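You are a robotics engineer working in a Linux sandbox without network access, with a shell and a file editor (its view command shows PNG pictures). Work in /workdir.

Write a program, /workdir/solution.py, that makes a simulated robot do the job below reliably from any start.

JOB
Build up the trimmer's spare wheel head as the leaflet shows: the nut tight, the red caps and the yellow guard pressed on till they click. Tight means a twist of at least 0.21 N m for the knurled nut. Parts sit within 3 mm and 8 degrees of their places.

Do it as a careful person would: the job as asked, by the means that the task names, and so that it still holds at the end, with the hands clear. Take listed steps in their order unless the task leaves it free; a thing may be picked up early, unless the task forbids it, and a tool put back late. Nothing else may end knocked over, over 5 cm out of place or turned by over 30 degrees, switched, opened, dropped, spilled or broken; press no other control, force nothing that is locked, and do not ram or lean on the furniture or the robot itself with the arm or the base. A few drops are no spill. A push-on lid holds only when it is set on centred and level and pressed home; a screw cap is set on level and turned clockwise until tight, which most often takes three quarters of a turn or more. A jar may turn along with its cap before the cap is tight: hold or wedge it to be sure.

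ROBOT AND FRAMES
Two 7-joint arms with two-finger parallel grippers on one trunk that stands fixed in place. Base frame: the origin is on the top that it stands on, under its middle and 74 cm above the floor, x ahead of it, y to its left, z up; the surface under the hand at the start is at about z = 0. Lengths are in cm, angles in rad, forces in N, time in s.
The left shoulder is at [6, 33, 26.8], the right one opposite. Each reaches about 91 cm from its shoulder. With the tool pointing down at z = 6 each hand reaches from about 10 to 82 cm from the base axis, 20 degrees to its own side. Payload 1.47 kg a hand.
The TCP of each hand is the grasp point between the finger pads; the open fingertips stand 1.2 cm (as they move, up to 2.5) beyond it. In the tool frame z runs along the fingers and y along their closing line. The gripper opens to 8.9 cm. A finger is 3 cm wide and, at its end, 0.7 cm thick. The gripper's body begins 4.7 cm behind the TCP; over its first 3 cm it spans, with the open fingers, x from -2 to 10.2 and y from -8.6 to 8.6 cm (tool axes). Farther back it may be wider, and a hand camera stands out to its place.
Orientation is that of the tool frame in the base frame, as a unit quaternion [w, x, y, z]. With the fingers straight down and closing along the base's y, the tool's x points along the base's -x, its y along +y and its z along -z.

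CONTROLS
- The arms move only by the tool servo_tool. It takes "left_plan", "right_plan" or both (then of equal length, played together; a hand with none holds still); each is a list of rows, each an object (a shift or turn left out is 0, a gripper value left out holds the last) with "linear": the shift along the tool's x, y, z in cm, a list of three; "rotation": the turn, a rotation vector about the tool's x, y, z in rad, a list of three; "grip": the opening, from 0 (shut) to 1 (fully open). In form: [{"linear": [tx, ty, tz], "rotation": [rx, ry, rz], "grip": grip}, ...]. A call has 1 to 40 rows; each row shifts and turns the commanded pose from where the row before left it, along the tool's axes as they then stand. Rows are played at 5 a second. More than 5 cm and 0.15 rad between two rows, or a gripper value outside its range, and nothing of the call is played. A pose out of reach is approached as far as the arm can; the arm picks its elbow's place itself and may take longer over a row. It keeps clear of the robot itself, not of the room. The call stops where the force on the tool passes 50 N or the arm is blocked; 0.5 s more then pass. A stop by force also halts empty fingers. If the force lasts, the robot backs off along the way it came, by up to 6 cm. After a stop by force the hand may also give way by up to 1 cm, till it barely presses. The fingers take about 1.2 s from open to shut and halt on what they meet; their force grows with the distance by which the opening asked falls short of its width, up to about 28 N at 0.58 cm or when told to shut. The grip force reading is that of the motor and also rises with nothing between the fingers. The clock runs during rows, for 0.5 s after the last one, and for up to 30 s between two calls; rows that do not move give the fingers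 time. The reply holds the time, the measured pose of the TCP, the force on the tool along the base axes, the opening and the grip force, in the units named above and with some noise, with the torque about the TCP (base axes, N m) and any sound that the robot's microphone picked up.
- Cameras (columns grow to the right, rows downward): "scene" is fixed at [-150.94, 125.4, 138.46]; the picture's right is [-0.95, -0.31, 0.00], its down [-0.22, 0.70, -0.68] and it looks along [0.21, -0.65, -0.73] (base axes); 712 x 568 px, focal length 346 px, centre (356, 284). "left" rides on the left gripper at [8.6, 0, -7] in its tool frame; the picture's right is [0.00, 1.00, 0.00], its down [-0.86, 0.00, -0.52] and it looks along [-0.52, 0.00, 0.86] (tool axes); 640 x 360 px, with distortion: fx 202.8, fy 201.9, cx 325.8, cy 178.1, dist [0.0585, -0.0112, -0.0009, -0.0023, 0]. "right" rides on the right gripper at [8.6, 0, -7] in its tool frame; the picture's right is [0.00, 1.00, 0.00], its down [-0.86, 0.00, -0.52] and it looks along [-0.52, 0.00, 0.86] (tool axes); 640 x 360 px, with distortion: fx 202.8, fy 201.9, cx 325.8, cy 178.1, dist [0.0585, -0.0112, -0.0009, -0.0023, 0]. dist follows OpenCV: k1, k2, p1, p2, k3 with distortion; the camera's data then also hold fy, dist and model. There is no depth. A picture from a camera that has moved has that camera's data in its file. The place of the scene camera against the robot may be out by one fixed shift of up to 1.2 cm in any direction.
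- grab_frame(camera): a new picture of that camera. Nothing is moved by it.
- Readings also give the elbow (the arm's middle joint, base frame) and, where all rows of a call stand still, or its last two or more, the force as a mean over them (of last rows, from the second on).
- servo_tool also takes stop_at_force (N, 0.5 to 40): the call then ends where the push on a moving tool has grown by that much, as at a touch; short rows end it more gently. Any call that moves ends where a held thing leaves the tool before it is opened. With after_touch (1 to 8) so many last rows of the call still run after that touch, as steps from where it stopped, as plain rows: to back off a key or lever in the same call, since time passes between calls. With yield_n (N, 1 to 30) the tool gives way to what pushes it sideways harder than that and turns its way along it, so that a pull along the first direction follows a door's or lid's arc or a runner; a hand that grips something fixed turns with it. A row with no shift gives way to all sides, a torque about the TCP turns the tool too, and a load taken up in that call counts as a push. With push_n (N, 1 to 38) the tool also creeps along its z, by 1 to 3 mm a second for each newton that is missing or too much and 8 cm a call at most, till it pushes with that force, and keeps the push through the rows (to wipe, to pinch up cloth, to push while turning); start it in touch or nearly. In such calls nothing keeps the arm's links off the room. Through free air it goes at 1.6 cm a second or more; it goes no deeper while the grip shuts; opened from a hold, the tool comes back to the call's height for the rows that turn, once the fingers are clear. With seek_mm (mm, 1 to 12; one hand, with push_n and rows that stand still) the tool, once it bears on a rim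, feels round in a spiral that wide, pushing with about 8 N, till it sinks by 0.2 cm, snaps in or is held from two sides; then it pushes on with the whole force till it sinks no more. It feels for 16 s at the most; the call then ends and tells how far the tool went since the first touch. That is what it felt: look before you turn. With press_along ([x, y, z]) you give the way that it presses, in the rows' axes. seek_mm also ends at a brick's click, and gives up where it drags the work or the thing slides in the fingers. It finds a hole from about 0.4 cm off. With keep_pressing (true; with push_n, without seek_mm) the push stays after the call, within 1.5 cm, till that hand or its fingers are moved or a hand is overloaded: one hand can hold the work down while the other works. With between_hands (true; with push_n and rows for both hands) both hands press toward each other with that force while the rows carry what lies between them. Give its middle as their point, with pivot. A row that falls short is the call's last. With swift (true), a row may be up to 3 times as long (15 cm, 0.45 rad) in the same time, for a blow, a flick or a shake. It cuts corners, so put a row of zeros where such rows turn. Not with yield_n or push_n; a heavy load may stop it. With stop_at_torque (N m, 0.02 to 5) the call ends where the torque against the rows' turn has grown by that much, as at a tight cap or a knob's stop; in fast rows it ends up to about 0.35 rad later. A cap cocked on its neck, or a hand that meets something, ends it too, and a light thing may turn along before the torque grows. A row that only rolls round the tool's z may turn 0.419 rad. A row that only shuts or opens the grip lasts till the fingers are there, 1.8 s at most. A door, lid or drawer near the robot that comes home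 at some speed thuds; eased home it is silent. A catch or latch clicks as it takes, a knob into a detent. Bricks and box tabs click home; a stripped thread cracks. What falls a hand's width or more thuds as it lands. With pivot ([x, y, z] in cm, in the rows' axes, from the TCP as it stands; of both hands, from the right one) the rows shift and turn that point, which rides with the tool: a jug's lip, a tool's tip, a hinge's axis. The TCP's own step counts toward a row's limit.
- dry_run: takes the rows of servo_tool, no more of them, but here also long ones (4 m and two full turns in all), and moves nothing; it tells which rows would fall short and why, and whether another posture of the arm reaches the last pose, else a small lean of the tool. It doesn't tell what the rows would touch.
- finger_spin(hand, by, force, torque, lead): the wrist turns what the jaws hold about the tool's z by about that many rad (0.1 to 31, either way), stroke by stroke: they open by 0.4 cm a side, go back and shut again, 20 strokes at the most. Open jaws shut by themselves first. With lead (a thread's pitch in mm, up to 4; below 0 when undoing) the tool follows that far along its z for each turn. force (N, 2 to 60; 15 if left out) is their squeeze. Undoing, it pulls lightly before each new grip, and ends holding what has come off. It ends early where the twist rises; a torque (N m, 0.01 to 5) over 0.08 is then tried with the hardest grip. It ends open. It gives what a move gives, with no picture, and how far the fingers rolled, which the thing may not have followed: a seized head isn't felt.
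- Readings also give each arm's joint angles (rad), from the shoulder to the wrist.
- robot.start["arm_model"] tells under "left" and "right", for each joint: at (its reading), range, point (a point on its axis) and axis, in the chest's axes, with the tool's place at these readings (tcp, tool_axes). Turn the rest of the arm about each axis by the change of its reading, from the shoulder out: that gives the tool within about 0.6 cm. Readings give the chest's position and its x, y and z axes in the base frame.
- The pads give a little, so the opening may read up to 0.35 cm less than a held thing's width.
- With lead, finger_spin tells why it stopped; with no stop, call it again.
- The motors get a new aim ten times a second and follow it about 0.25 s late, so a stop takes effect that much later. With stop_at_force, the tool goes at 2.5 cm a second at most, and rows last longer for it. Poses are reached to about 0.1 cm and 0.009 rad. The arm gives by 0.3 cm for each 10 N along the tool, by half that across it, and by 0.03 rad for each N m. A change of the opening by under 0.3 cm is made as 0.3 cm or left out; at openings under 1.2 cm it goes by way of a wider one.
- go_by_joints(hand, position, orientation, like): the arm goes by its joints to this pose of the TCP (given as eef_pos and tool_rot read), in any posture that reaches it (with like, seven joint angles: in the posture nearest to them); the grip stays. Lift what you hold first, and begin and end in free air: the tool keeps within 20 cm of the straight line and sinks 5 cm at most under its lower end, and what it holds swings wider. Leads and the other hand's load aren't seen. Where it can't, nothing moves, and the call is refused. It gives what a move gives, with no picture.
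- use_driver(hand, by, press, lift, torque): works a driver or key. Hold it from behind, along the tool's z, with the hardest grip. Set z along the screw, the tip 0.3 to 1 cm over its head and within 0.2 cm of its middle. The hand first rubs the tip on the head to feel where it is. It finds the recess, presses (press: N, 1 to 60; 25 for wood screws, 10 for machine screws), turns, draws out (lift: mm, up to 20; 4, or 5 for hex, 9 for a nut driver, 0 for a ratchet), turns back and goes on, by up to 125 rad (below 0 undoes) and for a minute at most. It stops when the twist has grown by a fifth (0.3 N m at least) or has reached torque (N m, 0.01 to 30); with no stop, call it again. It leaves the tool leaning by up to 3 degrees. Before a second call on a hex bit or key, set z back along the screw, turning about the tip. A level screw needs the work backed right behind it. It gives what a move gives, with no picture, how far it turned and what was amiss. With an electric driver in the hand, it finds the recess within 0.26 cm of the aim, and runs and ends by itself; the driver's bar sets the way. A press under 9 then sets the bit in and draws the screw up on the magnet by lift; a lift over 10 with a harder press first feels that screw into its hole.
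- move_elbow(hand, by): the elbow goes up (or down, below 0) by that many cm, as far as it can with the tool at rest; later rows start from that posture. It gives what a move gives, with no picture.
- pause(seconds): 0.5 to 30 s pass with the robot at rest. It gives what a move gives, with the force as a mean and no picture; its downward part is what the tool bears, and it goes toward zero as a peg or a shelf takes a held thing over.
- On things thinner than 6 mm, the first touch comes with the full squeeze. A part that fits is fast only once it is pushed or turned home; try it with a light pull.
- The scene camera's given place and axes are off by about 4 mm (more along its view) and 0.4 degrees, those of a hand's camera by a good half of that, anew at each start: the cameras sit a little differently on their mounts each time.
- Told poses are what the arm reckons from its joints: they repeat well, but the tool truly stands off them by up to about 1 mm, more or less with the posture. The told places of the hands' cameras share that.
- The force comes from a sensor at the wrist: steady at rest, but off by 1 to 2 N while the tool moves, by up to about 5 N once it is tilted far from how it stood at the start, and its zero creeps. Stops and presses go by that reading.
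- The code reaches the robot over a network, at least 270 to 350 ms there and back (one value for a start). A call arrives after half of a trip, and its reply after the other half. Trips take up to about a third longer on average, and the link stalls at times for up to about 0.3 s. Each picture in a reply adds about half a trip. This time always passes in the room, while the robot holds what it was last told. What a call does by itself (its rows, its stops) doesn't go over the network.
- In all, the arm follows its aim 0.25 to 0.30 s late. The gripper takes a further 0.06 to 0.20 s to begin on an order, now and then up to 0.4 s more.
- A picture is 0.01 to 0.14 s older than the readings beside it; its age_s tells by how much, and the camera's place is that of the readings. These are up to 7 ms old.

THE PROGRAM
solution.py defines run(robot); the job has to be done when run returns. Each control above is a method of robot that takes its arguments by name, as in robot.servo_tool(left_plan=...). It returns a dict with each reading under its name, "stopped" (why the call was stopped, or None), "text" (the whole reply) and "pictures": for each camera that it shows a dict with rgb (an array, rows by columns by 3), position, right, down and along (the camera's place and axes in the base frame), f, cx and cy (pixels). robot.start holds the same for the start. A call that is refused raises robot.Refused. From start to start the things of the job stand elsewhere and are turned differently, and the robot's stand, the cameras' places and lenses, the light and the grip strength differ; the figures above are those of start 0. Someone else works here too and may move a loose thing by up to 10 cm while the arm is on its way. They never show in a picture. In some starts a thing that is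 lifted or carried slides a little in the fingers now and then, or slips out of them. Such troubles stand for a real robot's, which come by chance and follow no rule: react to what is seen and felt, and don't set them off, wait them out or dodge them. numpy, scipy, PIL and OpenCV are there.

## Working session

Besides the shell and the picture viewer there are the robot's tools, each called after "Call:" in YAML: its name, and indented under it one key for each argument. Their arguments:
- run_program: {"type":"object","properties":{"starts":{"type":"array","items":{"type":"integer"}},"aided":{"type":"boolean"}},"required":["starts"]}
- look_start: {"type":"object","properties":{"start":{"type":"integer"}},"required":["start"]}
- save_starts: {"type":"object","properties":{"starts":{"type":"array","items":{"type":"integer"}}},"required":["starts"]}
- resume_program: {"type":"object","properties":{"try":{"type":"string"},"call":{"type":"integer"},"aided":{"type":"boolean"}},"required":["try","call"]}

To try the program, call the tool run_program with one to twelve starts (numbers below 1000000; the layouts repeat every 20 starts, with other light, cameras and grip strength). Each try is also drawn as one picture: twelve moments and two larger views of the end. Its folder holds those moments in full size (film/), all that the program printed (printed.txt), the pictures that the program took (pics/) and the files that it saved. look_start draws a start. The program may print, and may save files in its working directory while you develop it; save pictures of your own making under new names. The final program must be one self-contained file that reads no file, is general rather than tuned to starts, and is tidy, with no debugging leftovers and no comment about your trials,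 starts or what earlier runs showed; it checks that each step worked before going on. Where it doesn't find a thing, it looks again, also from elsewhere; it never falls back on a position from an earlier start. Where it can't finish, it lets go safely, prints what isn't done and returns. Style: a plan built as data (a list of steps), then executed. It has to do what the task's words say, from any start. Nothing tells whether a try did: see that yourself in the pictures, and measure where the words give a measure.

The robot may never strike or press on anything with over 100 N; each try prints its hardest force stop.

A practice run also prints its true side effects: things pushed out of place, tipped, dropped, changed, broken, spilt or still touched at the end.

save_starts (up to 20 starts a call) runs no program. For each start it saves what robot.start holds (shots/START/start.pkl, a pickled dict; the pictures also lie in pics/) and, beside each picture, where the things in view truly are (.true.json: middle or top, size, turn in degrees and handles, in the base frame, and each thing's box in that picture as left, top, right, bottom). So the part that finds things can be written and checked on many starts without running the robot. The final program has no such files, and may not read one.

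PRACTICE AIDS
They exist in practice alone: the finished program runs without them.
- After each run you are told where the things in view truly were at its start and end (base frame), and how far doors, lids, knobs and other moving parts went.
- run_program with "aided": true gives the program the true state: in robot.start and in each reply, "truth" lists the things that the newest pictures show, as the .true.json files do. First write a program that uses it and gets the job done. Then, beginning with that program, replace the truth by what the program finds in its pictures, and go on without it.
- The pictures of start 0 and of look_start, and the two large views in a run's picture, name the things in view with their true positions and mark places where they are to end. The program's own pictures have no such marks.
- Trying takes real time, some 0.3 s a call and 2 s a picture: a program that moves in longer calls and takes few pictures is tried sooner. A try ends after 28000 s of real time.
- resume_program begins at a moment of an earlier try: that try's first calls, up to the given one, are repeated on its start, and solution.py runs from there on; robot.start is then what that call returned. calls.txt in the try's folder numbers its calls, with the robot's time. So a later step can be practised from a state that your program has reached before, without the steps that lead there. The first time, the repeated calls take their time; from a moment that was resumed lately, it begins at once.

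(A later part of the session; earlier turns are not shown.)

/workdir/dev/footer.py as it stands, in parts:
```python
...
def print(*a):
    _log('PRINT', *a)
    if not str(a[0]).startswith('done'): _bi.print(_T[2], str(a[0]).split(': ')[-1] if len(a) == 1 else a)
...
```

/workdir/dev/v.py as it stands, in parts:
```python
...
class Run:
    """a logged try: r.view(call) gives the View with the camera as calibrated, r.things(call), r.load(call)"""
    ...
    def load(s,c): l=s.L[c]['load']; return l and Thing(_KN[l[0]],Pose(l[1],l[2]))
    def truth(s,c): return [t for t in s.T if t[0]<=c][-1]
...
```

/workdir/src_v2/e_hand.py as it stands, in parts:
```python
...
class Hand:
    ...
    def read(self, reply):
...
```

Call:
run_program:
  starts: [61,62,67,74,75,78,70,71,63,65,73,79]
  aided: true

```text
start 61: the program ran to its end; ended at 860 s after 379 calls; force stops 0; side effects: none; picture: runs/015_start61/film.png
truly, at the start (base frame, cm): flanged bush middle [35.3, -38.2, 1.9], turned -92.0 degrees; dust shield middle [25.8, 18.7, 1.9], turned -86.0 degrees; spare feed wheel middle [34.6, -32.7, 1.5], turned -112.0 degrees; spare pinch wheel middle [29.4, -26.5, 1.5], turned -82.0 degrees; edge guide middle [30.1, 31.9, 1.7], turned 89.0 degrees; spindle cap middle [27.5, -37.2, 1.7], turned -172.0 degrees; spindle cap middle [32.8, 22.1, 1.7], turned 10.0 degrees; knurled nut middle [26.1, -31.8, 1.7], turned 72.0 degrees; finger guard middle [36.5, 29.7, 3.1], turned 95.0 degrees; wheel head leaflet middle [56.9, 1.7, 13.3], turned -95.0 degrees; wheel board middle [29.6, -31.4, 0.5], turned -92.0 degrees; head casting middle [33.0, -3.0, 3.7], turned -90.0 degrees; guard board middle [32.0, 25.5, 0.8], turned -90.0 degrees
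truly, at the end (base frame, cm): dust shield middle [33.7, -3.2, 6.0], turned -90.0 degrees; spare feed wheel middle [33.0, -1.5, 5.9], turned 177.0 degrees; spare pinch wheel middle [33.0, -4.9, 5.9], turned 116.0 degrees; edge guide middle [28.4, -3.6, 5.4], turned -90.0 degrees; spindle cap middle [33.0, -5.0, 7.4], turned -112.0 degrees; spindle cap middle [33.0, -1.5, 7.4], turned -26.0 degrees; knurled nut middle [27.2, -3.6, 7.0], turned -49.0 degrees; finger guard middle [36.2, -3.0, 6.8], turned -90.0 degrees; wheel board middle [29.6, -31.4, 0.5], turned -92.0 degrees; guard board middle [32.0, 25.5, 0.8], turned -90.0 degrees
118 the dust shield slipped out of the fingers
end at call 379 time 859.5 cpu 37

start 62: the program ran to its end; ended at 1368 s after 904 calls; force stops 0; side effects: none; picture: runs/015_start62/film.png
truly, at the start (base frame, cm): flanged bush middle [40.2, 29.6, 1.0], turned -80.0 degrees; flanged bush middle [26.3, -11.0, 1.9], turned -173.0 degrees; dust shield middle [28.4, 38.5, 2.3], turned -178.0 degrees; spare pinch wheel middle [31.8, -10.1, 1.5], turned -85.0 degrees; edge guide middle [20.8, 37.3, 1.7], turned 31.0 degrees; spindle cap middle [27.7, -23.0, 1.7], turned 99.0 degrees; knurled nut middle [30.4, -14.9, 1.7], turned -158.0 degrees; finger guard middle [31.7, 46.7, 3.1], turned -90.0 degrees; wheel head leaflet middle [53.0, 7.2, 13.3], turned -89.0 degrees; wheel board middle [26.9, -16.6, 0.5], turned -85.0 degrees; head casting middle [28.0, 12.0, 3.7], turned -90.0 degrees; guard board middle [27.0, 40.5, 0.8], turned -90.0 degrees
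truly, at the end (base frame, cm): dust shield middle [28.7, 11.7, 6.0], turned -92.0 degrees; spare feed wheel middle [28.0, 13.5, 5.9], turned 20.0 degrees; spare pinch wheel middle [27.9, 10.0, 5.9], turned -86.0 degrees; edge guide middle [23.3, 11.4, 5.4], turned -90.0 degrees; spindle cap middle [28.0, 13.5, 7.4], turned 82.0 degrees; finger guard middle [31.7, 46.7, 3.1], turned -90.0 degrees; guard board middle [27.0, 40.5, 0.8], turned -90.0 degrees; wheel board middle [26.9, -16.6, 0.5], turned -85.0 degrees; head casting middle [28.0, 12.0, 3.7], turned -90.0 degrees
302 the knurled nut did not come tight
311 no knurled nut was where it had been seen
371 the knurled nut was not found
430 the knurled nut was not found
489 the knurled nut was not found
548 the knurled nut was not found
607 the knurled nut was not found
666 the knurled nut was not found
725 the knurled nut was not found
783 the knurled nut was not found
842 the knurled nut was not found
901 the knurled nut was not found
901 the step failed too often
901 ('not done:', 'knurled nut tight on the stud; yellow guard pressed on the rear pins')
end at call 904 time 1368.1 cpu 95

start 67: the program ran to its end; ended at 730 s after 336 calls; force stops 0; side effects: none; picture: runs/015_start67/film.png
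truly, at the start (base frame, cm): flanged bush middle [17.3, 25.0, 1.0], turned -137.0 degrees; flanged bush middle [33.6, -18.9, 1.9], turned -109.0 degrees; dust shield middle [37.7, 31.0, 2.6], turned -90.0 degrees; spare feed wheel middle [29.8, -26.3, 1.5], turned 163.0 degrees; spare pinch wheel middle [28.5, -20.6, 1.5], turned -55.0 degrees; edge guide middle [25.9, 41.5, 1.7], turned 0.0 degrees; spindle cap middle [38.5, -19.8, 1.7], turned 107.0 degrees; spindle cap middle [31.7, 33.5, 1.7], turned -120.0 degrees; knurled nut middle [37.9, -26.2, 1.7], turned -3.0 degrees; finger guard middle [36.7, 41.7, 3.1], turned -90.0 degrees; wheel board middle [33.5, -24.5, 0.5], turned -105.0 degrees; head casting middle [33.0, 7.0, 3.7], turned -90.0 degrees; wheel head leaflet middle [59.6, 8.1, 13.3], turned -89.0 degrees; guard board middle [32.0, 35.5, 0.8], turned -90.0 degrees
truly, at the end (base frame, cm): dust shield middle [33.8, 6.8, 6.0], turned -90.0 degrees; spare feed wheel middle [33.0, 8.4, 5.9], turned 65.0 degrees; spare pinch wheel middle [33.0, 5.1, 5.9], turned 7.0 degrees; edge guide middle [28.4, 6.5, 5.4], turned -90.0 degrees; spindle cap middle [33.0, 8.5, 7.4], turned 162.0 degrees; spindle cap middle [33.0, 5.0, 7.4], turned -163.0 degrees; knurled nut middle [27.2, 6.4, 7.0], turned -2.0 degrees; finger guard middle [36.2, 7.0, 6.8], turned -90.0 degrees; guard board middle [32.0, 35.5, 0.8], turned -90.0 degrees; wheel board middle [33.5, -24.5, 0.5], turned -105.0 degrees
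end at call 336 time 729.8 cpu 33

start 74: the program ran to its end; ended at 1122 s after 578 calls; force stops 0; side effects: none; picture: runs/015_start74/film.png
truly, at the start (base frame, cm): flanged bush middle [38.6, -36.7, 1.9], turned -85.0 degrees; dust shield middle [34.5, 21.3, 2.4], turned 5.0 degrees; spare feed wheel middle [31.0, -37.7, 1.5], turned -32.0 degrees; spare pinch wheel middle [36.2, -25.6, 1.5], turned -159.0 degrees; edge guide middle [25.3, 20.3, 1.7], turned -85.0 degrees; spindle cap middle [27.3, -32.4, 1.7], turned 49.0 degrees; spindle cap middle [28.1, 25.9, 1.7], turned 20.0 degrees; knurled nut middle [26.4, -25.4, 1.7], turned 171.0 degrees; finger guard middle [35.8, 27.8, 3.1], turned 88.0 degrees; wheel board middle [32.1, -30.7, 0.5], turned -85.0 degrees; head casting middle [33.0, -3.0, 3.7], turned -90.0 degrees; wheel head leaflet middle [58.3, -4.4, 13.3], turned -89.0 degrees; guard board middle [31.0, 22.3, 0.8], turned -85.0 degrees
truly, at the end (base frame, cm): dust shield middle [33.7, -3.1, 6.0], turned -89.0 degrees; spare feed wheel middle [33.0, -1.6, 5.9], turned -107.0 degrees; spare pinch wheel middle [33.0, -5.0, 5.9], turned -174.0 degrees; edge guide middle [28.3, -3.6, 5.4], turned -89.0 degrees; spindle cap middle [33.0, -1.5, 7.4], turned 65.0 degrees; spindle cap middle [33.0, -5.0, 7.4], turned 20.0 degrees; knurled nut middle [27.2, -3.6, 7.0], turned 145.0 degrees; finger guard middle [36.2, -3.0, 6.8], turned -90.0 degrees; wheel board middle [32.1, -30.7, 0.5], turned -85.0 degrees; guard board middle [31.0, 22.3, 0.8], turned -85.0 degrees
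53 the flanged bush was not between the fingers
151 no dust shield was where it had been seen
224 no dust shield was where it had been seen
389 the pinch wheel slipped out of the fingers
end at call 578 time 1121.6 cpu 101

start 75: the program ran to its end; ended at 836 s after 426 calls; force stops 0; side effects: none; picture: runs/015_start75/film.png
truly, at the start (base frame, cm): flanged bush middle [45.9, 9.4, 1.0], turned 12.0 degrees; flanged bush middle [26.0, -28.8, 1.9], turned -45.0 degrees; dust shield middle [37.8, 24.1, 2.4], turned 13.0 degrees; spare feed wheel middle [33.6, -37.1, 1.5], turned -174.0 degrees; spare pinch wheel middle [38.8, -28.4, 1.5], turned -117.0 degrees; edge guide middle [29.4, 24.4, 1.7], turned 67.0 degrees; spindle cap middle [35.9, -31.9, 1.7], turned 24.0 degrees; spindle cap middle [31.2, 31.4, 1.7], turned 65.0 degrees; knurled nut middle [31.7, -26.6, 1.7], turned 11.0 degrees; finger guard middle [37.2, 31.5, 3.1], turned -83.0 degrees; head casting middle [33.0, -3.0, 3.7], turned -90.0 degrees; wheel head leaflet middle [58.3, -4.8, 13.3], turned -90.0 degrees; guard board middle [33.3, 24.7, 0.8], turned -83.0 degrees; wheel board middle [31.2, -31.2, 0.5], turned -117.0 degrees
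truly, at the end (base frame, cm): dust shield middle [33.7, -3.3, 6.0], turned -90.0 degrees; knurled nut middle [27.2, -3.6, 7.0], turned -12.0 degrees; finger guard middle [36.2, -3.0, 6.8], turned -90.0 degrees; wheel board middle [31.2, -31.2, 0.5], turned -117.0 degrees; guard board middle [33.3, 24.7, 0.8], turned -83.0 degrees
84 the flanged bush was not between the fingers
303 the spindle cap was not between the fingers
end at call 426 time 835.6 cpu 60

start 78: the program ran to its end; ended at 1053 s after 525 calls; force stops 0; side effects: none; picture: runs/015_start78/film.png
truly, at the start (base frame, cm): flanged bush middle [40.8, 34.3, 0.8], turned 58.0 degrees; dust shield middle [33.0, 24.4, 2.6], turned -87.0 degrees; spare feed wheel middle [20.3, -25.9, 1.5], turned 173.0 degrees; spare pinch wheel middle [32.5, -20.5, 1.5], turned -90.0 degrees; edge guide middle [25.3, 28.4, 1.7], turned -148.0 degrees; spindle cap middle [26.2, -27.3, 1.7], turned 154.0 degrees; knurled nut middle [33.6, -26.3, 1.7], turned 84.0 degrees; finger guard middle [31.4, 35.1, 3.1], turned -87.0 degrees; wheel head leaflet middle [53.4, 4.4, 13.3], turned -87.0 degrees; head casting middle [28.0, 2.0, 3.7], turned -90.0 degrees; wheel board middle [27.0, -26.5, 0.5], turned -90.0 degrees; guard board middle [27.0, 28.7, 0.8], turned -87.0 degrees
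truly, at the end (base frame, cm): dust shield middle [28.7, 1.8, 6.0], turned -90.0 degrees; edge guide middle [23.3, 1.4, 5.4], turned -90.0 degrees; knurled nut middle [22.2, 1.4, 7.0], turned 7.0 degrees; finger guard middle [31.2, 2.0, 6.8], turned -90.0 degrees; guard board middle [27.0, 28.7, 0.8], turned -87.0 degrees; wheel board middle [27.0, -26.5, 0.5], turned -90.0 degrees
175 no pinch wheel was where it had been seen
243 the pinch wheel was not between the fingers
266 the pinch wheel slipped out of the fingers
379 the edge guide slipped out of the fingers
418 the edge guide slipped out of the fingers
461 the knurled nut slipped out of the fingers
end at call 525 time 1052.5 cpu 63

start 70: the program ran to its end; ended at 814 s after 397 calls; force stops 0; side effects: none; picture: runs/015_start70/film.png
truly, at the start (base frame, cm): flanged bush middle [18.4, 20.2, 1.9], turned 60.0 degrees; flanged bush middle [29.9, -33.2, 1.9], turned -101.0 degrees; dust shield middle [32.9, 28.0, 2.6], turned -86.0 degrees; spare feed wheel middle [20.5, -24.9, 1.5], turned -153.0 degrees; spare pinch wheel middle [27.5, -24.6, 1.5], turned 165.0 degrees; edge guide middle [22.3, 28.0, 1.7], turned -123.0 degrees; spindle cap middle [20.7, -31.4, 1.7], turned -49.0 degrees; spindle cap middle [22.2, 34.3, 1.7], turned -178.0 degrees; knurled nut middle [26.1, -29.9, 1.7], turned -139.0 degrees; finger guard middle [31.7, 36.7, 3.1], turned -90.0 degrees; wheel head leaflet middle [53.0, 1.4, 13.3], turned -86.0 degrees; head casting middle [28.0, 2.0, 3.7], turned -90.0 degrees; wheel board middle [25.3, -25.6, 0.5], turned -101.0 degrees; guard board middle [27.0, 30.5, 0.8], turned -90.0 degrees
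truly, at the end (base frame, cm): dust shield middle [28.7, 1.8, 6.0], turned -90.0 degrees; spare feed wheel middle [27.9, 3.5, 5.9], turned 111.0 degrees; spare pinch wheel middle [28.0, 0.0, 5.9], turned 4.0 degrees; edge guide middle [23.3, 1.4, 5.4], turned -90.0 degrees; spindle cap middle [28.0, 0.0, 7.4], turned -20.0 degrees; spindle cap middle [28.0, 3.5, 7.4], turned 102.0 degrees; knurled nut middle [22.2, 1.4, 7.0], turned -106.0 degrees; finger guard middle [31.2, 2.0, 6.8], turned -90.0 degrees; guard board middle [27.0, 30.5, 0.8], turned -90.0 degrees; wheel board middle [25.3, -25.6, 0.5], turned -101.0 degrees
148 the feed wheel was not between the fingers
end at call 397 time 814.1 cpu 41

start 71: the program ran to its end; ended at 769 s after 378 calls; force stops 0; side effects: none; picture: runs/015_start71/film.png
truly, at the start (base frame, cm): flanged bush middle [34.2, 14.1, 1.0], turned 26.0 degrees; flanged bush middle [28.4, -28.3, 1.9], turned 90.0 degrees; dust shield middle [31.5, 26.8, 2.6], turned -93.0 degrees; spare feed wheel middle [22.5, -32.5, 1.5], turned -90.0 degrees; spare pinch wheel middle [33.3, -25.8, 1.5], turned -178.0 degrees; edge guide middle [24.4, 33.4, 1.7], turned 18.0 degrees; knurled nut middle [21.2, -26.3, 1.7], turned 162.0 degrees; finger guard middle [30.6, 37.3, 3.1], turned 85.0 degrees; wheel head leaflet middle [53.0, 4.2, 13.3], turned -84.0 degrees; head casting middle [28.0, 2.0, 3.7], turned -90.0 degrees; wheel board middle [27.0, -26.5, 0.5], turned -90.0 degrees; guard board middle [26.0, 31.7, 0.8], turned -93.0 degrees
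truly, at the end (base frame, cm): dust shield middle [28.7, 1.8, 6.0], turned -90.0 degrees; spare feed wheel middle [28.0, 3.5, 5.9], turned 164.0 degrees; spare pinch wheel middle [28.0, 0.1, 5.9], turned -135.0 degrees; edge guide middle [23.4, 1.5, 5.4], turned -90.0 degrees; spindle cap middle [28.0, 3.5, 7.4], turned -91.0 degrees; spindle cap middle [28.0, 0.0, 7.4], turned -173.0 degrees; knurled nut middle [22.2, 1.4, 7.0], turned 109.0 degrees; finger guard middle [31.2, 2.0, 6.8], turned -90.0 degrees; guard board middle [26.0, 31.7, 0.8], turned -93.0 degrees; wheel board middle [27.0, -26.5, 0.5], turned -90.0 degrees
end at call 378 time 769.3 cpu 35

start 63: the program ran to its end; ended at 747 s after 358 calls; force stops 0; side effects: none; picture: runs/015_start63/film.png
truly, at the start (base frame, cm): dust shield middle [33.0, 26.9, 2.6], turned -88.0 degrees; spare feed wheel middle [20.3, -23.7, 1.5], turned -4.0 degrees; spare pinch wheel middle [32.9, -21.8, 1.5], turned 8.0 degrees; edge guide middle [21.3, 29.5, 1.7], turned -88.0 degrees; spindle cap middle [24.3, -30.3, 1.7], turned -10.0 degrees; spindle cap middle [23.8, 34.7, 1.7], turned -112.0 degrees; knurled nut middle [25.3, -22.5, 1.7], turned 168.0 degrees; finger guard middle [29.2, 37.1, 3.1], turned -177.0 degrees; wheel head leaflet middle [53.5, -1.3, 13.3], turned -90.0 degrees; head casting middle [28.0, 2.0, 3.7], turned -90.0 degrees; wheel board middle [27.0, -26.5, 0.5], turned -90.0 degrees; guard board middle [27.1, 31.2, 0.8], turned -88.0 degrees
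truly, at the end (base frame, cm): dust shield middle [28.8, 1.8, 6.0], turned -90.0 degrees; knurled nut middle [22.2, 1.4, 7.0], turned 167.0 degrees; finger guard middle [31.2, 2.0, 6.8], turned -90.0 degrees; guard board middle [27.1, 31.2, 0.8], turned -88.0 degrees; wheel board middle [27.0, -26.5, 0.5], turned -90.0 degrees
end at call 358 time 747.2 cpu 40

start 65: the program ran to its end; ended at 738 s after 350 calls; force stops 0; side effects: none; picture: runs/015_start65/film.png
truly, at the start (base frame, cm): flanged bush middle [32.0, -40.6, 1.9], turned -150.0 degrees; dust shield middle [38.1, 16.6, 2.6], turned 174.0 degrees; spare feed wheel middle [26.5, -41.1, 1.5], turned -96.0 degrees; spare pinch wheel middle [37.0, -37.4, 1.5], turned -105.0 degrees; spindle cap middle [26.3, -36.8, 1.7], turned -179.0 degrees; knurled nut middle [26.1, -32.2, 1.7], turned 47.0 degrees; finger guard middle [35.5, 28.3, 3.1], turned 149.0 degrees; wheel head leaflet middle [58.3, -1.4, 13.3], turned -89.0 degrees; head casting middle [33.0, -8.0, 3.7], turned -90.0 degrees; wheel board middle [31.7, -35.6, 0.5], turned -96.0 degrees; guard board middle [32.0, 20.5, 0.8], turned -90.0 degrees
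truly, at the end (base frame, cm): dust shield middle [33.7, -8.2, 6.0], turned -90.0 degrees; finger guard middle [36.2, -8.0, 6.8], turned -90.0 degrees; wheel board middle [31.7, -35.6, 0.5], turned -96.0 degrees; guard board middle [32.0, 20.5, 0.8], turned -90.0 degrees
end at call 350 time 738.3 cpu 30

start 73: the program ran to its end; ended at 763 s after 388 calls; force stops 0; side effects: none; picture: runs/015_start73/film.png
truly, at the start (base frame, cm): flanged bush middle [33.4, 9.8, 1.0], turned 147.0 degrees; flanged bush middle [30.3, -37.1, 1.9], turned -64.0 degrees; dust shield middle [32.7, 21.0, 2.6], turned -90.0 degrees; spare feed wheel middle [22.0, -37.1, 1.5], turned 49.0 degrees; spare pinch wheel middle [31.0, -25.6, 1.5], turned -72.0 degrees; knurled nut middle [32.4, -30.9, 1.7], turned -86.0 degrees; finger guard middle [28.7, 31.1, 3.1], turned 123.0 degrees; wheel head leaflet middle [52.7, -8.4, 13.3], turned -90.0 degrees; wheel board middle [27.6, -33.0, 0.5], turned -72.0 degrees; head casting middle [28.0, -3.0, 3.7], turned -90.0 degrees; guard board middle [27.0, 25.5, 0.8], turned -90.0 degrees
truly, at the end (base frame, cm): dust shield middle [28.7, -3.2, 6.0], turned -90.0 degrees; knurled nut middle [22.2, -3.6, 7.0], turned -113.0 degrees; finger guard middle [31.2, -3.0, 6.8], turned -90.0 degrees; wheel board middle [27.6, -33.0, 0.5], turned -72.0 degrees; guard board middle [27.0, 25.5, 0.8], turned -90.0 degrees
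end at call 388 time 763.0 cpu 38

start 79: the program ran to its end; ended at 725 s after 349 calls; force stops 0; side effects: none; picture: runs/015_start79/film.png
truly, at the start (base frame, cm): flanged bush middle [19.6, 15.2, 1.0], turned -87.0 degrees; flanged bush middle [25.2, -26.5, 1.9], turned -83.0 degrees; dust shield middle [37.9, 30.4, 2.6], turned 125.0 degrees; spare feed wheel middle [37.7, -25.4, 1.5], turned 10.0 degrees; spare pinch wheel middle [32.5, -19.1, 1.5], turned -78.0 degrees; edge guide middle [25.2, 34.4, 1.7], turned 35.0 degrees; spindle cap middle [25.8, -16.1, 1.7], turned -99.0 degrees; spindle cap middle [30.8, 33.6, 1.7], turned -77.0 degrees; knurled nut middle [37.3, -19.2, 1.7], turned 8.0 degrees; finger guard middle [33.8, 42.0, 3.1], turned -117.0 degrees; wheel head leaflet middle [57.4, 10.6, 13.3], turned -91.0 degrees; head casting middle [33.0, 7.0, 3.7], turned -90.0 degrees; guard board middle [32.0, 35.8, 0.8], turned -100.0 degrees; wheel board middle [31.2, -24.0, 0.5], turned -99.0 degrees
truly, at the end (base frame, cm): dust shield middle [33.7, 6.8, 6.0], turned -90.0 degrees; edge guide middle [28.3, 6.4, 5.4], turned -90.0 degrees; knurled nut middle [27.2, 6.4, 7.0], turned -4.0 degrees; finger guard middle [36.2, 7.0, 6.8], turned -90.0 degrees; guard board middle [32.0, 35.8, 0.8], turned -100.0 degrees; wheel board middle [31.2, -24.0, 0.5], turned -99.0 degrees
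221 the spindle cap was not between the fingers
end at call 349 time 725.3 cpu 32
```

```bash
cd /workdir && awk -F'[][ ]+' '$2>=284 && $2<=312' runs/015_start62/log.txt | cut -c1-420; python - <<'EOF'
exec(open('/workdir/dev/v.py').read())
r=Run(15,62)
for t in r.T:
    if 280<t[0]<330: print(t[0],[x for x in t[6] if 'nut' in x[0] or 'guide' in x[0]])
EOF
```

```text
[284  469.5]    look
[284  469.5]    note cpu0.2 board[27.  40.4]t0s0.83 board[ 26.9 -16.6]t0s0.89 guard[31.7 46.6]t0s0.91 block[32.8 35.9]t0s0.68 nut[ 30.4 -14.8]t0s0.76
[284  469.5]    note cpu0.2 board[27.  40.4]t0s0.83 board[ 26.9 -16.6]t0s0.89 guard[31.7 46.6]t0s0.91 block[32.8 35.9]t0s0.68 nut[ 30.4 -14.8]t0s0.78
[284  469.5] < inspect [<knurled nut [ 30.388 -14.826   0.908] y4.7 t0.1 s0.77> [v281 v284]] cpu1.3 
[286  473.3]    r servo 2  T([ 30.35 -14.88   8.93] y-115.5 l[ 0.1 -0.2]) F [-0.2, 0.2, -0.2] gap 4.44 j7 0.161 
[286  473.3] > close_on [right <knurled nut [ 30.388 -14.826   0.908] y4.7 t0.1 s0.77> G(T([ 30.39 -14.82   3.91] y-115.3 l[ 0.1 -0. ]) gap4.4 sd0True c0.1) [v281 v284]]
[287  474.4]    r servo 1  T([ 30.38 -14.79   6.96] y-115.3 l[0.1 0.5]) F [0.0, 0.1, -0.2] gap 4.44 j7 0.18 
[288  476.9]    r servo 8 {'stop_at_force': 4} T([ 30.4  -14.78   3.86] y-115.0 l[ 0.  -0.4]) F [0.0, 0.3, -0.5] gap 4.44 j7 0.194 
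[289  476.9]    look
[289  476.9]      refit close_on <knurled nut [ 30.404 -14.836   0.935] y4.7 t0.1 s0.77> d [ 0.016 -0.01   0.027] [-0. -0. -0.] sup0.74 fill [0.99]
[289  476.9]      refit close_on <knurled nut [ 30.398 -14.824   0.94 ] y4.7 t0.1 s0.77> d [0.01  0.001 0.032] [ 0.  0. -0.] sup0.68 fill [0.97, 0.97, 0.99]
[290  479.2]    r servo 1  T([ 30.39 -14.77   3.88] y-115.0 l[ 0.1 -0.3]) F [-0.1, 0.2, -0.3] gap 2.71 j7 0.194 
[291  480.7]    r servo 3  T([ 30.39 -14.77   5.43] y-115.0 l[ 0.1 -0.3]) F [0.2, 0.3, -0.9] gap 2.71 j7 0.175 
[291  480.7] < close_on None cpu0.1 
[291  480.7] > set_on [right knurled nut tight on the ]
[293  484.6]    r servo 12  T([22.32 11.35 12.73] y-104.6 l[ 0.  -0.2]) F [-0.2, 0.1, -1.0] gap 2.71 j7 0.524 
[294  485.9]    r servo 2  T([22.28 11.36 11.73] y-104.7 l[-0.3 -0.2]) F [0.0, 0.1, -0.7] gap 2.71 j7 0.637 ['right hand out of reach, approached as far as the arm can: row 2 (row 2: joint 1 at its end (1 is at the shoulder); short by 0.7 cm and 0.0 rad)']
[295  486.9]    r servo 1  T([22.43 11.29 11.5 ] y-104.7 l[-0.3 -0.2]) F [0.0, 0.0, -0.6] gap 2.71 j7 0.635 ['right hand out of reach, approached as far as the arm can: row 1 (row 1: joint 1 at its end (1 is at the shoulder); short by 0.4 cm and 0.0 rad)']
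[295  486.9] > check_hold [right]
[296  486.9]    look
[296  486.9]      refit check_hold <knurled nut [22.409 11.212  8.571] y15.0 t0.5 s1.00> d [-0.041  0.015 -0.011] [ 0.2 -0.2  0. ] sup0.86 fill [0.81]
[296  486.9]      refit check_hold <head casting [28.03  12.009  0.003] y-0.1 t0.1 s1.00> d [ 0.052  0.132 -0.034] [ 0.   0.  -0.1] sup0.63 fill [0.57]
[296  486.9] < check_hold None cpu0.1 
[297  488.6]    r servo 1  T([22.41 11.29 11.33] y-105.3 l[-0.3 -0.2]) F [0.3, 0.1, -0.7] gap 2.71 j7 0.632 ['right hand out of reach, approached as far as the arm can: row 1 (row 1: joint 1 at its end (1 is at the shoulder); short by 0.7 cm and 0.0 rad)']
[298  489.7]    r servo 1  T([22.49 11.33 11.24] y-105.2 l[0.1 0.1]) F [0.1, 0.4, -0.9] gap 2.71 j7 0.627 ['right hand out of reach, approached as far as the arm can: row 1 (row 1: joint 1 at its end (1 is at the shoulder); short by 0.6 cm and 0.017 rad)']
[299  490.8]    r servo 1  T([22.49 11.37 11.15] y-105.3 l[0.1 0.1]) F [0.0, 0.3, -1.0] gap 2.71 j7 0.628 ['right hand out of reach, approached as far as the arm can: row 1 (row 1: joint 1 at its end (1 is at the shoulder); short by 0.5 cm and 0.017 rad)']
[300  491.9]    r servo 1  T([22.57 11.39 11.14] y-105.3 l[0.1 0.1]) F [0.1, 0.0, -1.1] gap 2.71 j7 0.635 ['right hand out of reach, approached as far as the arm can: row 1 (row 1: joint 1 at its end (1 is at the shoulder); short by 0.4 cm and 0.017 rad)']
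[301  495.6]    r servo 22 {'stop_at_force': 4} T([22.72 11.47 10.34] y-105.7 l[-0.2  0.6]) F [-0.1, 0.1, 0.0] gap 2.71 j7 0.67 ["stopped in row 14 (right hand): the force on the tool changed by as much as was asked; the commanded pose now lies on the row's line, as far along as the tool got"]
[301  495.6] < set_on None cpu0.2 
[301  495.6] > screw_tight [right knurled nut tight on the ]
[302  517.8]    r finge 0 {'hand': 'right', 'by': 20, 'force': 15, 'torque': 0.3, 'lead': 1.0} T([23.09 11.45 10.53] y112.6 l[-0.9 -0.7]) F [0.9, 0.5, 0.9] gap 1.6 j7 3.061 ['fingers rolled: 2.094', 'strokes: 2', 'stopped: the grip shut on nothing', ('M', [0.01, 0.02, -0.02])]
[302  517.8] PRINT knurled nut tight on the stud: the knurled nut did not come tight
[302  517.8] > empty_hand []
[303  519.3]    r servo 3  T([23.06 11.37 13.49] y112.6 l[-0.8 -0.8]) F [-0.1, 0.3, -1.1] gap 1.6 j7 3.032 
[303  519.3] < empty_hand None cpu0.0 
[303  519.3] > inspect [left <knurled nut [22.715 11.433  7.41 ] y14.0 t0.9 s1.00>]
[305  525.0]    r servo 22  T([ 28.96 -48.05  23.95] y-89.9 l[-0.  -0.2]) F [0.3, 0.3, -0.9] gap 1.56 j7 -0.963 
[307  528.9]    l servo 13  T([22.65 11.35 16.03] y0.1 l[ 0.3 -0.2]) F [0.1, 0.1, 0.2] gap 8.88 j7 -1.433 
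[308  528.9]    look
[310  532.8]    l servo 10  T([22.77 11.42 16.3 ] y72.2 l[0.1 0.1]) F [-0.2, -0.4, 0.4] gap 8.88 j7 -0.351 
[311  532.8]    look
[311  532.8]    note cpu0.2 board[27.  40.4]t0s0.83 board[ 26.9 -16.6]t0s0.89 guard[31.7 46.6]t0s0.91 block[32.8 35.9]t0s0.62
[311  532.8]    note cpu0.4 board[27.  40.4]t0s0.83 board[ 26.9 -16.6]t0s0.89 guard[31.7 46.6]t0s0.91 block[32.9 36. ]t0s0.63
[311  532.8] PRINT knurled nut tight on the stud: no knurled nut was where it had been seen
[311  532.8] > empty_hand []
[312  535.0]    l servo 1  T([22.77 11.41 16.31] y72.0 l[0.1 0.2]) F [-0.2, -0.2, 0.1] gap 8.88 j7 -0.354 
[312  535.0] < empty_hand None cpu0.0 
281 [('edge guide', [23.3, 11.4, 5.4], -90.0, 0), ('knurled nut', [30.4, -14.9, 1.7], -158.0, 0)]
282 [('edge guide', [23.3, 11.4, 5.4], -90.0, 0), ('knurled nut', [30.4, -14.9, 1.7], -158.0, 0)]
283 [('edge guide', [23.3, 11.4, 5.4], -90.0, 0), ('knurled nut', [30.4, -14.9, 1.7], -158.0, 0)]
284 [('edge guide', [23.3, 11.4, 5.4], -90.0, 0), ('knurled nut', [30.4, -14.9, 1.7], -158.0, 0)]
285 [('edge guide', [23.3, 11.4, 5.4], -90.0, 0), ('knurled nut', [30.4, -14.9, 1.7], -158.0, 0)]
286 [('edge guide', [23.3, 11.4, 5.4], -90.0, 0), ('knurled nut', [30.4, -14.9, 1.7], -158.0, 0)]
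287 [('edge guide', [23.3, 11.4, 5.4], -90.0, 0), ('knurled nut', [30.4, -14.9, 1.7], -158.0, 0)]
288 [('edge guide', [23.3, 11.4, 5.4], -90.0, 0), ('knurled nut', [30.4, -14.9, 1.7], -158.0, 0)]
289 [('edge guide', [23.3, 11.4, 5.4], -90.0, 0), ('knurled nut', [30.4, -14.9, 1.7], -158.0, 0)]
290 [('edge guide', [23.3, 11.4, 5.4], -90.0, 0), ('knurled nut', [30.3, -14.9, 1.7], -159.0, 0)]
291 [('edge guide', [23.3, 11.4, 5.4], -90.0, 0), ('knurled nut', [30.3, -14.9, 3.3], -159.0, 0)]
292 [('edge guide', [23.3, 11.4, 5.4], -90.0, 0), ('knurled nut', [30.3, -14.9, 3.2], -159.0, 0)]
293 [('edge guide', [23.3, 11.4, 5.4], -90.0, 0), ('knurled nut', [22.3, 11.3, 10.6], -148.0, 0)]
294 [('edge guide', [23.3, 11.4, 5.4], -90.0, 0), ('knurled nut', [22.2, 11.3, 9.6], -148.0, 0)]
295 [('edge guide', [23.3, 11.4, 5.4], -90.0, 0), ('knurled nut', [22.4, 11.2, 9.4], -148.0, 0)]
296 [('edge guide', [23.3, 11.4, 5.4], -90.0, 0), ('knurled nut', [22.4, 11.2, 9.4], -148.0, 0)]
297 [('edge guide', [23.3, 11.4, 5.4], -90.0, 0), ('knurled nut', [22.4, 11.2, 9.2], -149.0, 0)]
298 [('edge guide', [23.3, 11.4, 5.4], -90.0, 0), ('knurled nut', [22.5, 11.3, 9.1], -149.0, 0)]
299 [('edge guide', [23.3, 11.4, 5.4], -90.0, 0), ('knurled nut', [22.5, 11.3, 9.0], -149.0, 0)]
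300 [('edge guide', [23.3, 11.4, 5.4], -90.0, 0), ('knurled nut', [22.5, 11.3, 9.0], -149.0, 0)]
301 [('edge guide', [23.3, 11.4, 5.4], -90.0, 0), ('knurled nut', [22.7, 11.4, 8.2], -149.0, 1)]
302 [('edge guide', [23.3, 11.4, 5.4], -90.0, 0), ('knurled nut', [23.1, 11.8, 7.6], 109.0, 79)]
303 [('edge guide', [23.3, 11.4, 5.4], -90.0, 0), ('knurled nut', [23.1, 11.7, 10.5], 109.0, 79)]
304 [('edge guide', [23.3, 11.4, 5.4], -90.0, 0), ('knurled nut', [23.1, 11.7, 10.5], 109.0, 79)]
305 [('edge guide', [23.3, 11.4, 5.4], -90.0, 0), ('knurled nut', [28.9, -48.3, 20.9], -92.0, 83)]
306 [('edge guide', [23.3, 11.4, 5.4], -90.0, 0), ('knurled nut', [28.9, -48.3, 21.0], -92.0, 83)]
307 [('edge guide', [23.3, 11.4, 5.4], -90.0, 0), ('knurled nut', [29.0, -48.2, 20.9], -92.0, 83)]
308 [('edge guide', [23.3, 11.4, 5.4], -90.0, 0), ('knurled nut', [29.0, -48.2, 20.9], -92.0, 83)]
309 [('edge guide', [23.3, 11.4, 5.4], -90.0, 0), ('knurled nut', [29.0, -48.2, 20.9], -92.0, 83)]
310 [('edge guide', [23.3, 11.4, 5.4], -90.0, 0), ('knurled nut', [29.0, -48.2, 20.9], -92.0, 83)]
311 [('edge guide', [23.3, 11.4, 5.4], -90.0, 0), ('knurled nut', [29.0, -48.2, 20.9], -92.0, 83)]
312 [('edge guide', [23.3, 11.4, 5.4], -90.0, 0), ('knurled nut', [29.0, -48.2, 20.9], -92.0, 83)]
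313 [('edge guide', [23.3, 11.4, 5.4], -90.0, 0), ('knurled nut', [29.0, -48.2, 20.9], -92.0, 83)]
314 [('edge guide', [23.3, 11.4, 5.4], -90.0, 0), ('knurled nut', [29.0, -48.2, 20.9], -92.0, 83)]
315 [('edge guide', [23.3, 11.4, 5.4], -90.0, 0), ('knurled nut', [29.0, -48.2, 20.9], -92.0, 83)]
316 [('edge guide', [23.3, 11.4, 5.4], -90.0, 0), ('knurled nut', [29.0, -48.2, 20.9], -92.0, 83)]
317 [('edge guide', [23.3, 11.4, 5.4], -90.0, 0), ('knurled nut', [29.0, -48.2, 20.9], -92.0, 83)]
318 [('edge guide', [23.3, 11.4, 5.4], -90.0, 0), ('knurled nut', [29.0, -48.2, 20.9], -92.0, 83)]
319 [('edge guide', [23.3, 11.4, 5.4], -90.0, 0), ('knurled nut', [29.0, -48.2, 20.9], -92.0, 83)]
320 [('edge guide', [23.3, 11.4, 5.4], -90.0, 0), ('knurled nut', [29.0, -48.2, 20.9], -92.0, 83)]
321 [('edge guide', [23.3, 11.4, 5.4], -90.0, 0), ('knurled nut', [28.9, -48.2, 20.9], -92.0, 83)]
322 [('edge guide', [23.3, 11.4, 5.4], -90.0, 0), ('knurled nut', [28.9, -48.2, 20.9], -92.0, 83)]
323 [('edge guide', [23.3, 11.4, 5.4], -90.0, 0), ('knurled nut', [29.0, -48.2, 20.9], -92.0, 83)]
324 [('edge guide', [23.3, 11.4, 5.4], -90.0, 0), ('knurled nut', [29.0, -48.2, 20.9], -92.0, 83)]
325 [('edge guide', [23.3, 11.4, 5.4], -90.0, 0), ('knurled nut', [31.1, 15.8, 21.1], -92.0, 83)]
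326 [('edge guide', [23.3, 11.4, 5.4], -90.0, 0), ('knurled nut', [39.6, 64.0, 1.4], -81.0, 90)]
327 [('edge guide', [23.3, 11.4, 5.4], -90.0, 0)]
328 [('edge guide', [23.3, 11.4, 5.4], -90.0, 0)]
329 [('edge guide', [23.3, 11.4, 5.4], -90.0, 0)]
```

```bash
cd /workdir && python - <<'EOF'
import pickle,glob,json
s=pickle.load(open(sorted(glob.glob('shots/*/start.pkl'))[0],'rb'))
for h in ('left','right'):
    m=s['arm_model'][h]
    print(h,{k:(v if k!='joints' else None) for k,v in m.items()} if isinstance(m,dict) else '')
    for j in m['joints']: print('  ',j)
for L in range(20):
    T=json.load(open(f'/workdir/runs/{8+L//10:03d}_start{L}/truth.json')); print(L,[t['centre'][:2] for t in T if t['name']=='head casting'][0],end='; ')
EOF
echo; grep -c "out of reach" runs/01[45]_*/log.txt | tr '\n' ' '; echo; grep -h "   dry" runs/01[45]_*/log.txt | cut -c1-330 | sed -E 's/[0-9.]+/N/g' | sort | uniq -c | sort -rn | head -8; cat dev/kin.py | head -50; sed -n 1,12p runs/015_start62/calls.txt | cut -c1-200
```

```text
left {'at': [1.15419, -0.43197, -0.74752, 2.0375, -0.29112, 1.43606, -2.64697], 'range': [[-3.05433, 3.05433], [-2.02458, 2.05949], [-3.05433, 3.05433], [-0.05236, 3.15905], [-3.05433, 3.05433], [-1.65806, 3.10669], [-3.05433, 3.05433]], 'point': [[6.0, 33.0, 0.0], [6.0, 33.0, 0.0], [1.04, 44.22, 26.61], [5.72, 42.46, 28.22], [37.52, 27.83, 30.98], [37.52, 27.83, 30.98], [44.21, 24.22, 21.27]], 'axis': [[0.0, 0.0, -1.0], [0.9145, 0.4047, 0.0], [0.1694, -0.3828, -0.9082], [0.4209, 0.8613, -0.2846], [-0.8721, 0.4705, 0.1345], [0.4748, 0.8801, -0.0001], [0.0002, 0.0, 1.0]], 'slides': [False, False, False, False, False, False, False], 'tcp': [44.2, 24.22, 6.29], 'tool_axes': [[-1.0, 0.0002, 0.0002], [0.0002, 1.0, 0.0], [-0.0002, 0.0, -1.0]]}

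runs/014_start40/log.txt:0 runs/014_start41/log.txt:0 runs/014_start42/log.txt:0 runs/014_start43/log.txt:0 runs/014_start46/log.txt:0 runs/014_start47/log.txt:0 runs/014_start54/log.txt:0 runs/014_start56/log.txt:0 runs/015_start61/log.txt:0 runs/015_start62/log.txt:6 runs/015_start63/log.txt:0 runs/015_start65/log.txt:0 runs/015_start67/log.txt:0 runs/015_start70/log.txt:0 runs/015_start71/log.txt:0 runs/015_start73/log.txt:0 runs/015_start74/log.txt:0 runs/015_start75/log.txt:0 runs/015_start78/log.txt:0 runs/015_start79/log.txt:0 
     11 [N  N]    dry ['right hand would fall short: row N, N, N, N (row N: the arm would meet the other arm; short by N cm and N rad; no clear posture reaches the last pose from here)']
     11 [N  N]    dry ["right hand would fall short: row N (row N: the arm would meet the robot's body; short by N cm and N rad; no clear posture reaches the last pose from here; it does with the tool turned by [-N, N, N] rad about the base axes)"]
     11 [N  N]    dry ["left hand would fall short: row N, N, N (row N: the arm would meet the robot's body; short by N cm and N rad; no clear posture reaches the last pose from here; it does with the tool turned by [-N, -N, N] rad about the base axes)"]
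     11 [N  N]    dry ["left hand would fall short: row N, N (row N: the arm would meet the robot's body; short by N cm and N rad; no clear posture reaches the last pose from here; it does with the tool turned by [N, N, -N] rad about the base axes)"]
      1 [N  N]    dry ['right hand would fall short: row N, N, N (row N: joint N, N at its end (N is at the shoulder); short by N cm and N rad; another posture of the arm reaches the last pose)']
      1 [N  N]    dry ["right hand would fall short: row N, N, N (row N: the arm would meet the robot's body; short by N cm and N rad; no clear posture reaches the last pose from here)"]
      1 [N  N]    dry ["right hand would fall short: row N, N (row N: the arm would meet the robot's body; short by N cm and N rad; no clear posture reaches the last pose from here)"]
      1 [N  N]    dry ["right hand would fall short: row N (row N: the arm would meet the robot's body; short by N cm and N rad; no clear posture reaches the last pose from here; it does with the tool turned by [N, N, N] rad about the base axes)"]
import numpy as np, pickle
from scipy.spatial.transform import Rotation as Rot
from scipy.optimize import least_squares
import sys; sys.path.insert(0,'dev')
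from lib1 import down
S=pickle.load(open('shots/0/start.pkl','rb'))
def rod(a,t):
    K=np.array([[0,-a[2],a[1]],[a[2],0,-a[0]],[-a[1],a[0],0]]); return np.eye(3)+np.sin(t)*K+(1-np.cos(t))*K@K
class Kin:
    def __init__(s,h):
        m=S['arm_model'][h]; s.q0=np.array(m['at']); s.lim=np.array(m['range']); s.P=np.array(m['point'])+[0,0,26.8]; s.A=np.array(m['axis']); s.A/=np.linalg.norm(s.A,axis=1)[:,None]
        s.t=np.array(m['tcp'])+[0,0,26.8]; s.R=np.array(m['tool_axes']).T
    def fk(s,q):
        R=np.eye(3); t=np.zeros(3); P=[];A=[]
        for i in range(7):
            P.append(R@s.P[i]+t); A.append(R@s.A[i]); r=rod(s.A[i],q[i]-s.q0[i]); t=t+R@(s.P[i]-r@s.P[i]); R=R@r
        return R@s.t+t,R@s.R,np.array(P),np.array(A)
    def ik(s,p,R,q,w=0.0):
        def f(q):
            a,b,_,_=s.fk(q); return np.r_[a-p,30*Rot.from_matrix(b@R.T).as_rotvec()]
        def J(q):
            a,b,P,A=s.fk(q); return np.r_[np.cross(A,a-P).T,30*A.T]
        r=least_squares(f,np.clip(q,s.lim[:,0]+.06,s.lim[:,1]-.06),J,bounds=(s.lim[:,0]+.05,s.lim[:,1]-.05),max_nfev=60)
        return r.x,np.linalg.norm(r.fun)
if __name__=='__main__':
    K=Kin('left'); rng=np.random.default_rng(0)
    for r in (10,13,15,17,19,21,24):
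        for pitch in (0,-10,-20):
            sols=[]
            for i in range(30):
                q,e=K.ik(np.array([6+r,33,3.3]),down(90,0) if pitch==0 else Rot.from_rotvec([0,-np.radians(pitch),0]).as_matrix()@down(90,0),rng.uniform(K.lim[:,0],K.lim[:,1]))
                if e<.05: sols.append(np.r_[q,K.fk(q)[2][3]])
            sols.sort(key=lambda x:-x[-1])
            print(r,pitch,len(sols),*[np.round(x,1).tolist() for x in sols[:1]+sols[len(sols)//3:len(sols)//3+1]])
1 1.5 s servo_tool
2 2.8 s servo_tool
3 3.2 s dry_run
4 6.8 s servo_tool
5 7.2 s dry_run
6 9.6 s servo_tool
7 10.0 s grab_frame
8 10.6 s dry_run
9 14.7 s servo_tool
10 15.0 s grab_frame
11 15.7 s dry_run
12 19.2 s servo_toolTraceback (most recent call last):
  File "<stdin>", line 6, in <module>
KeyError: 'joints'
```

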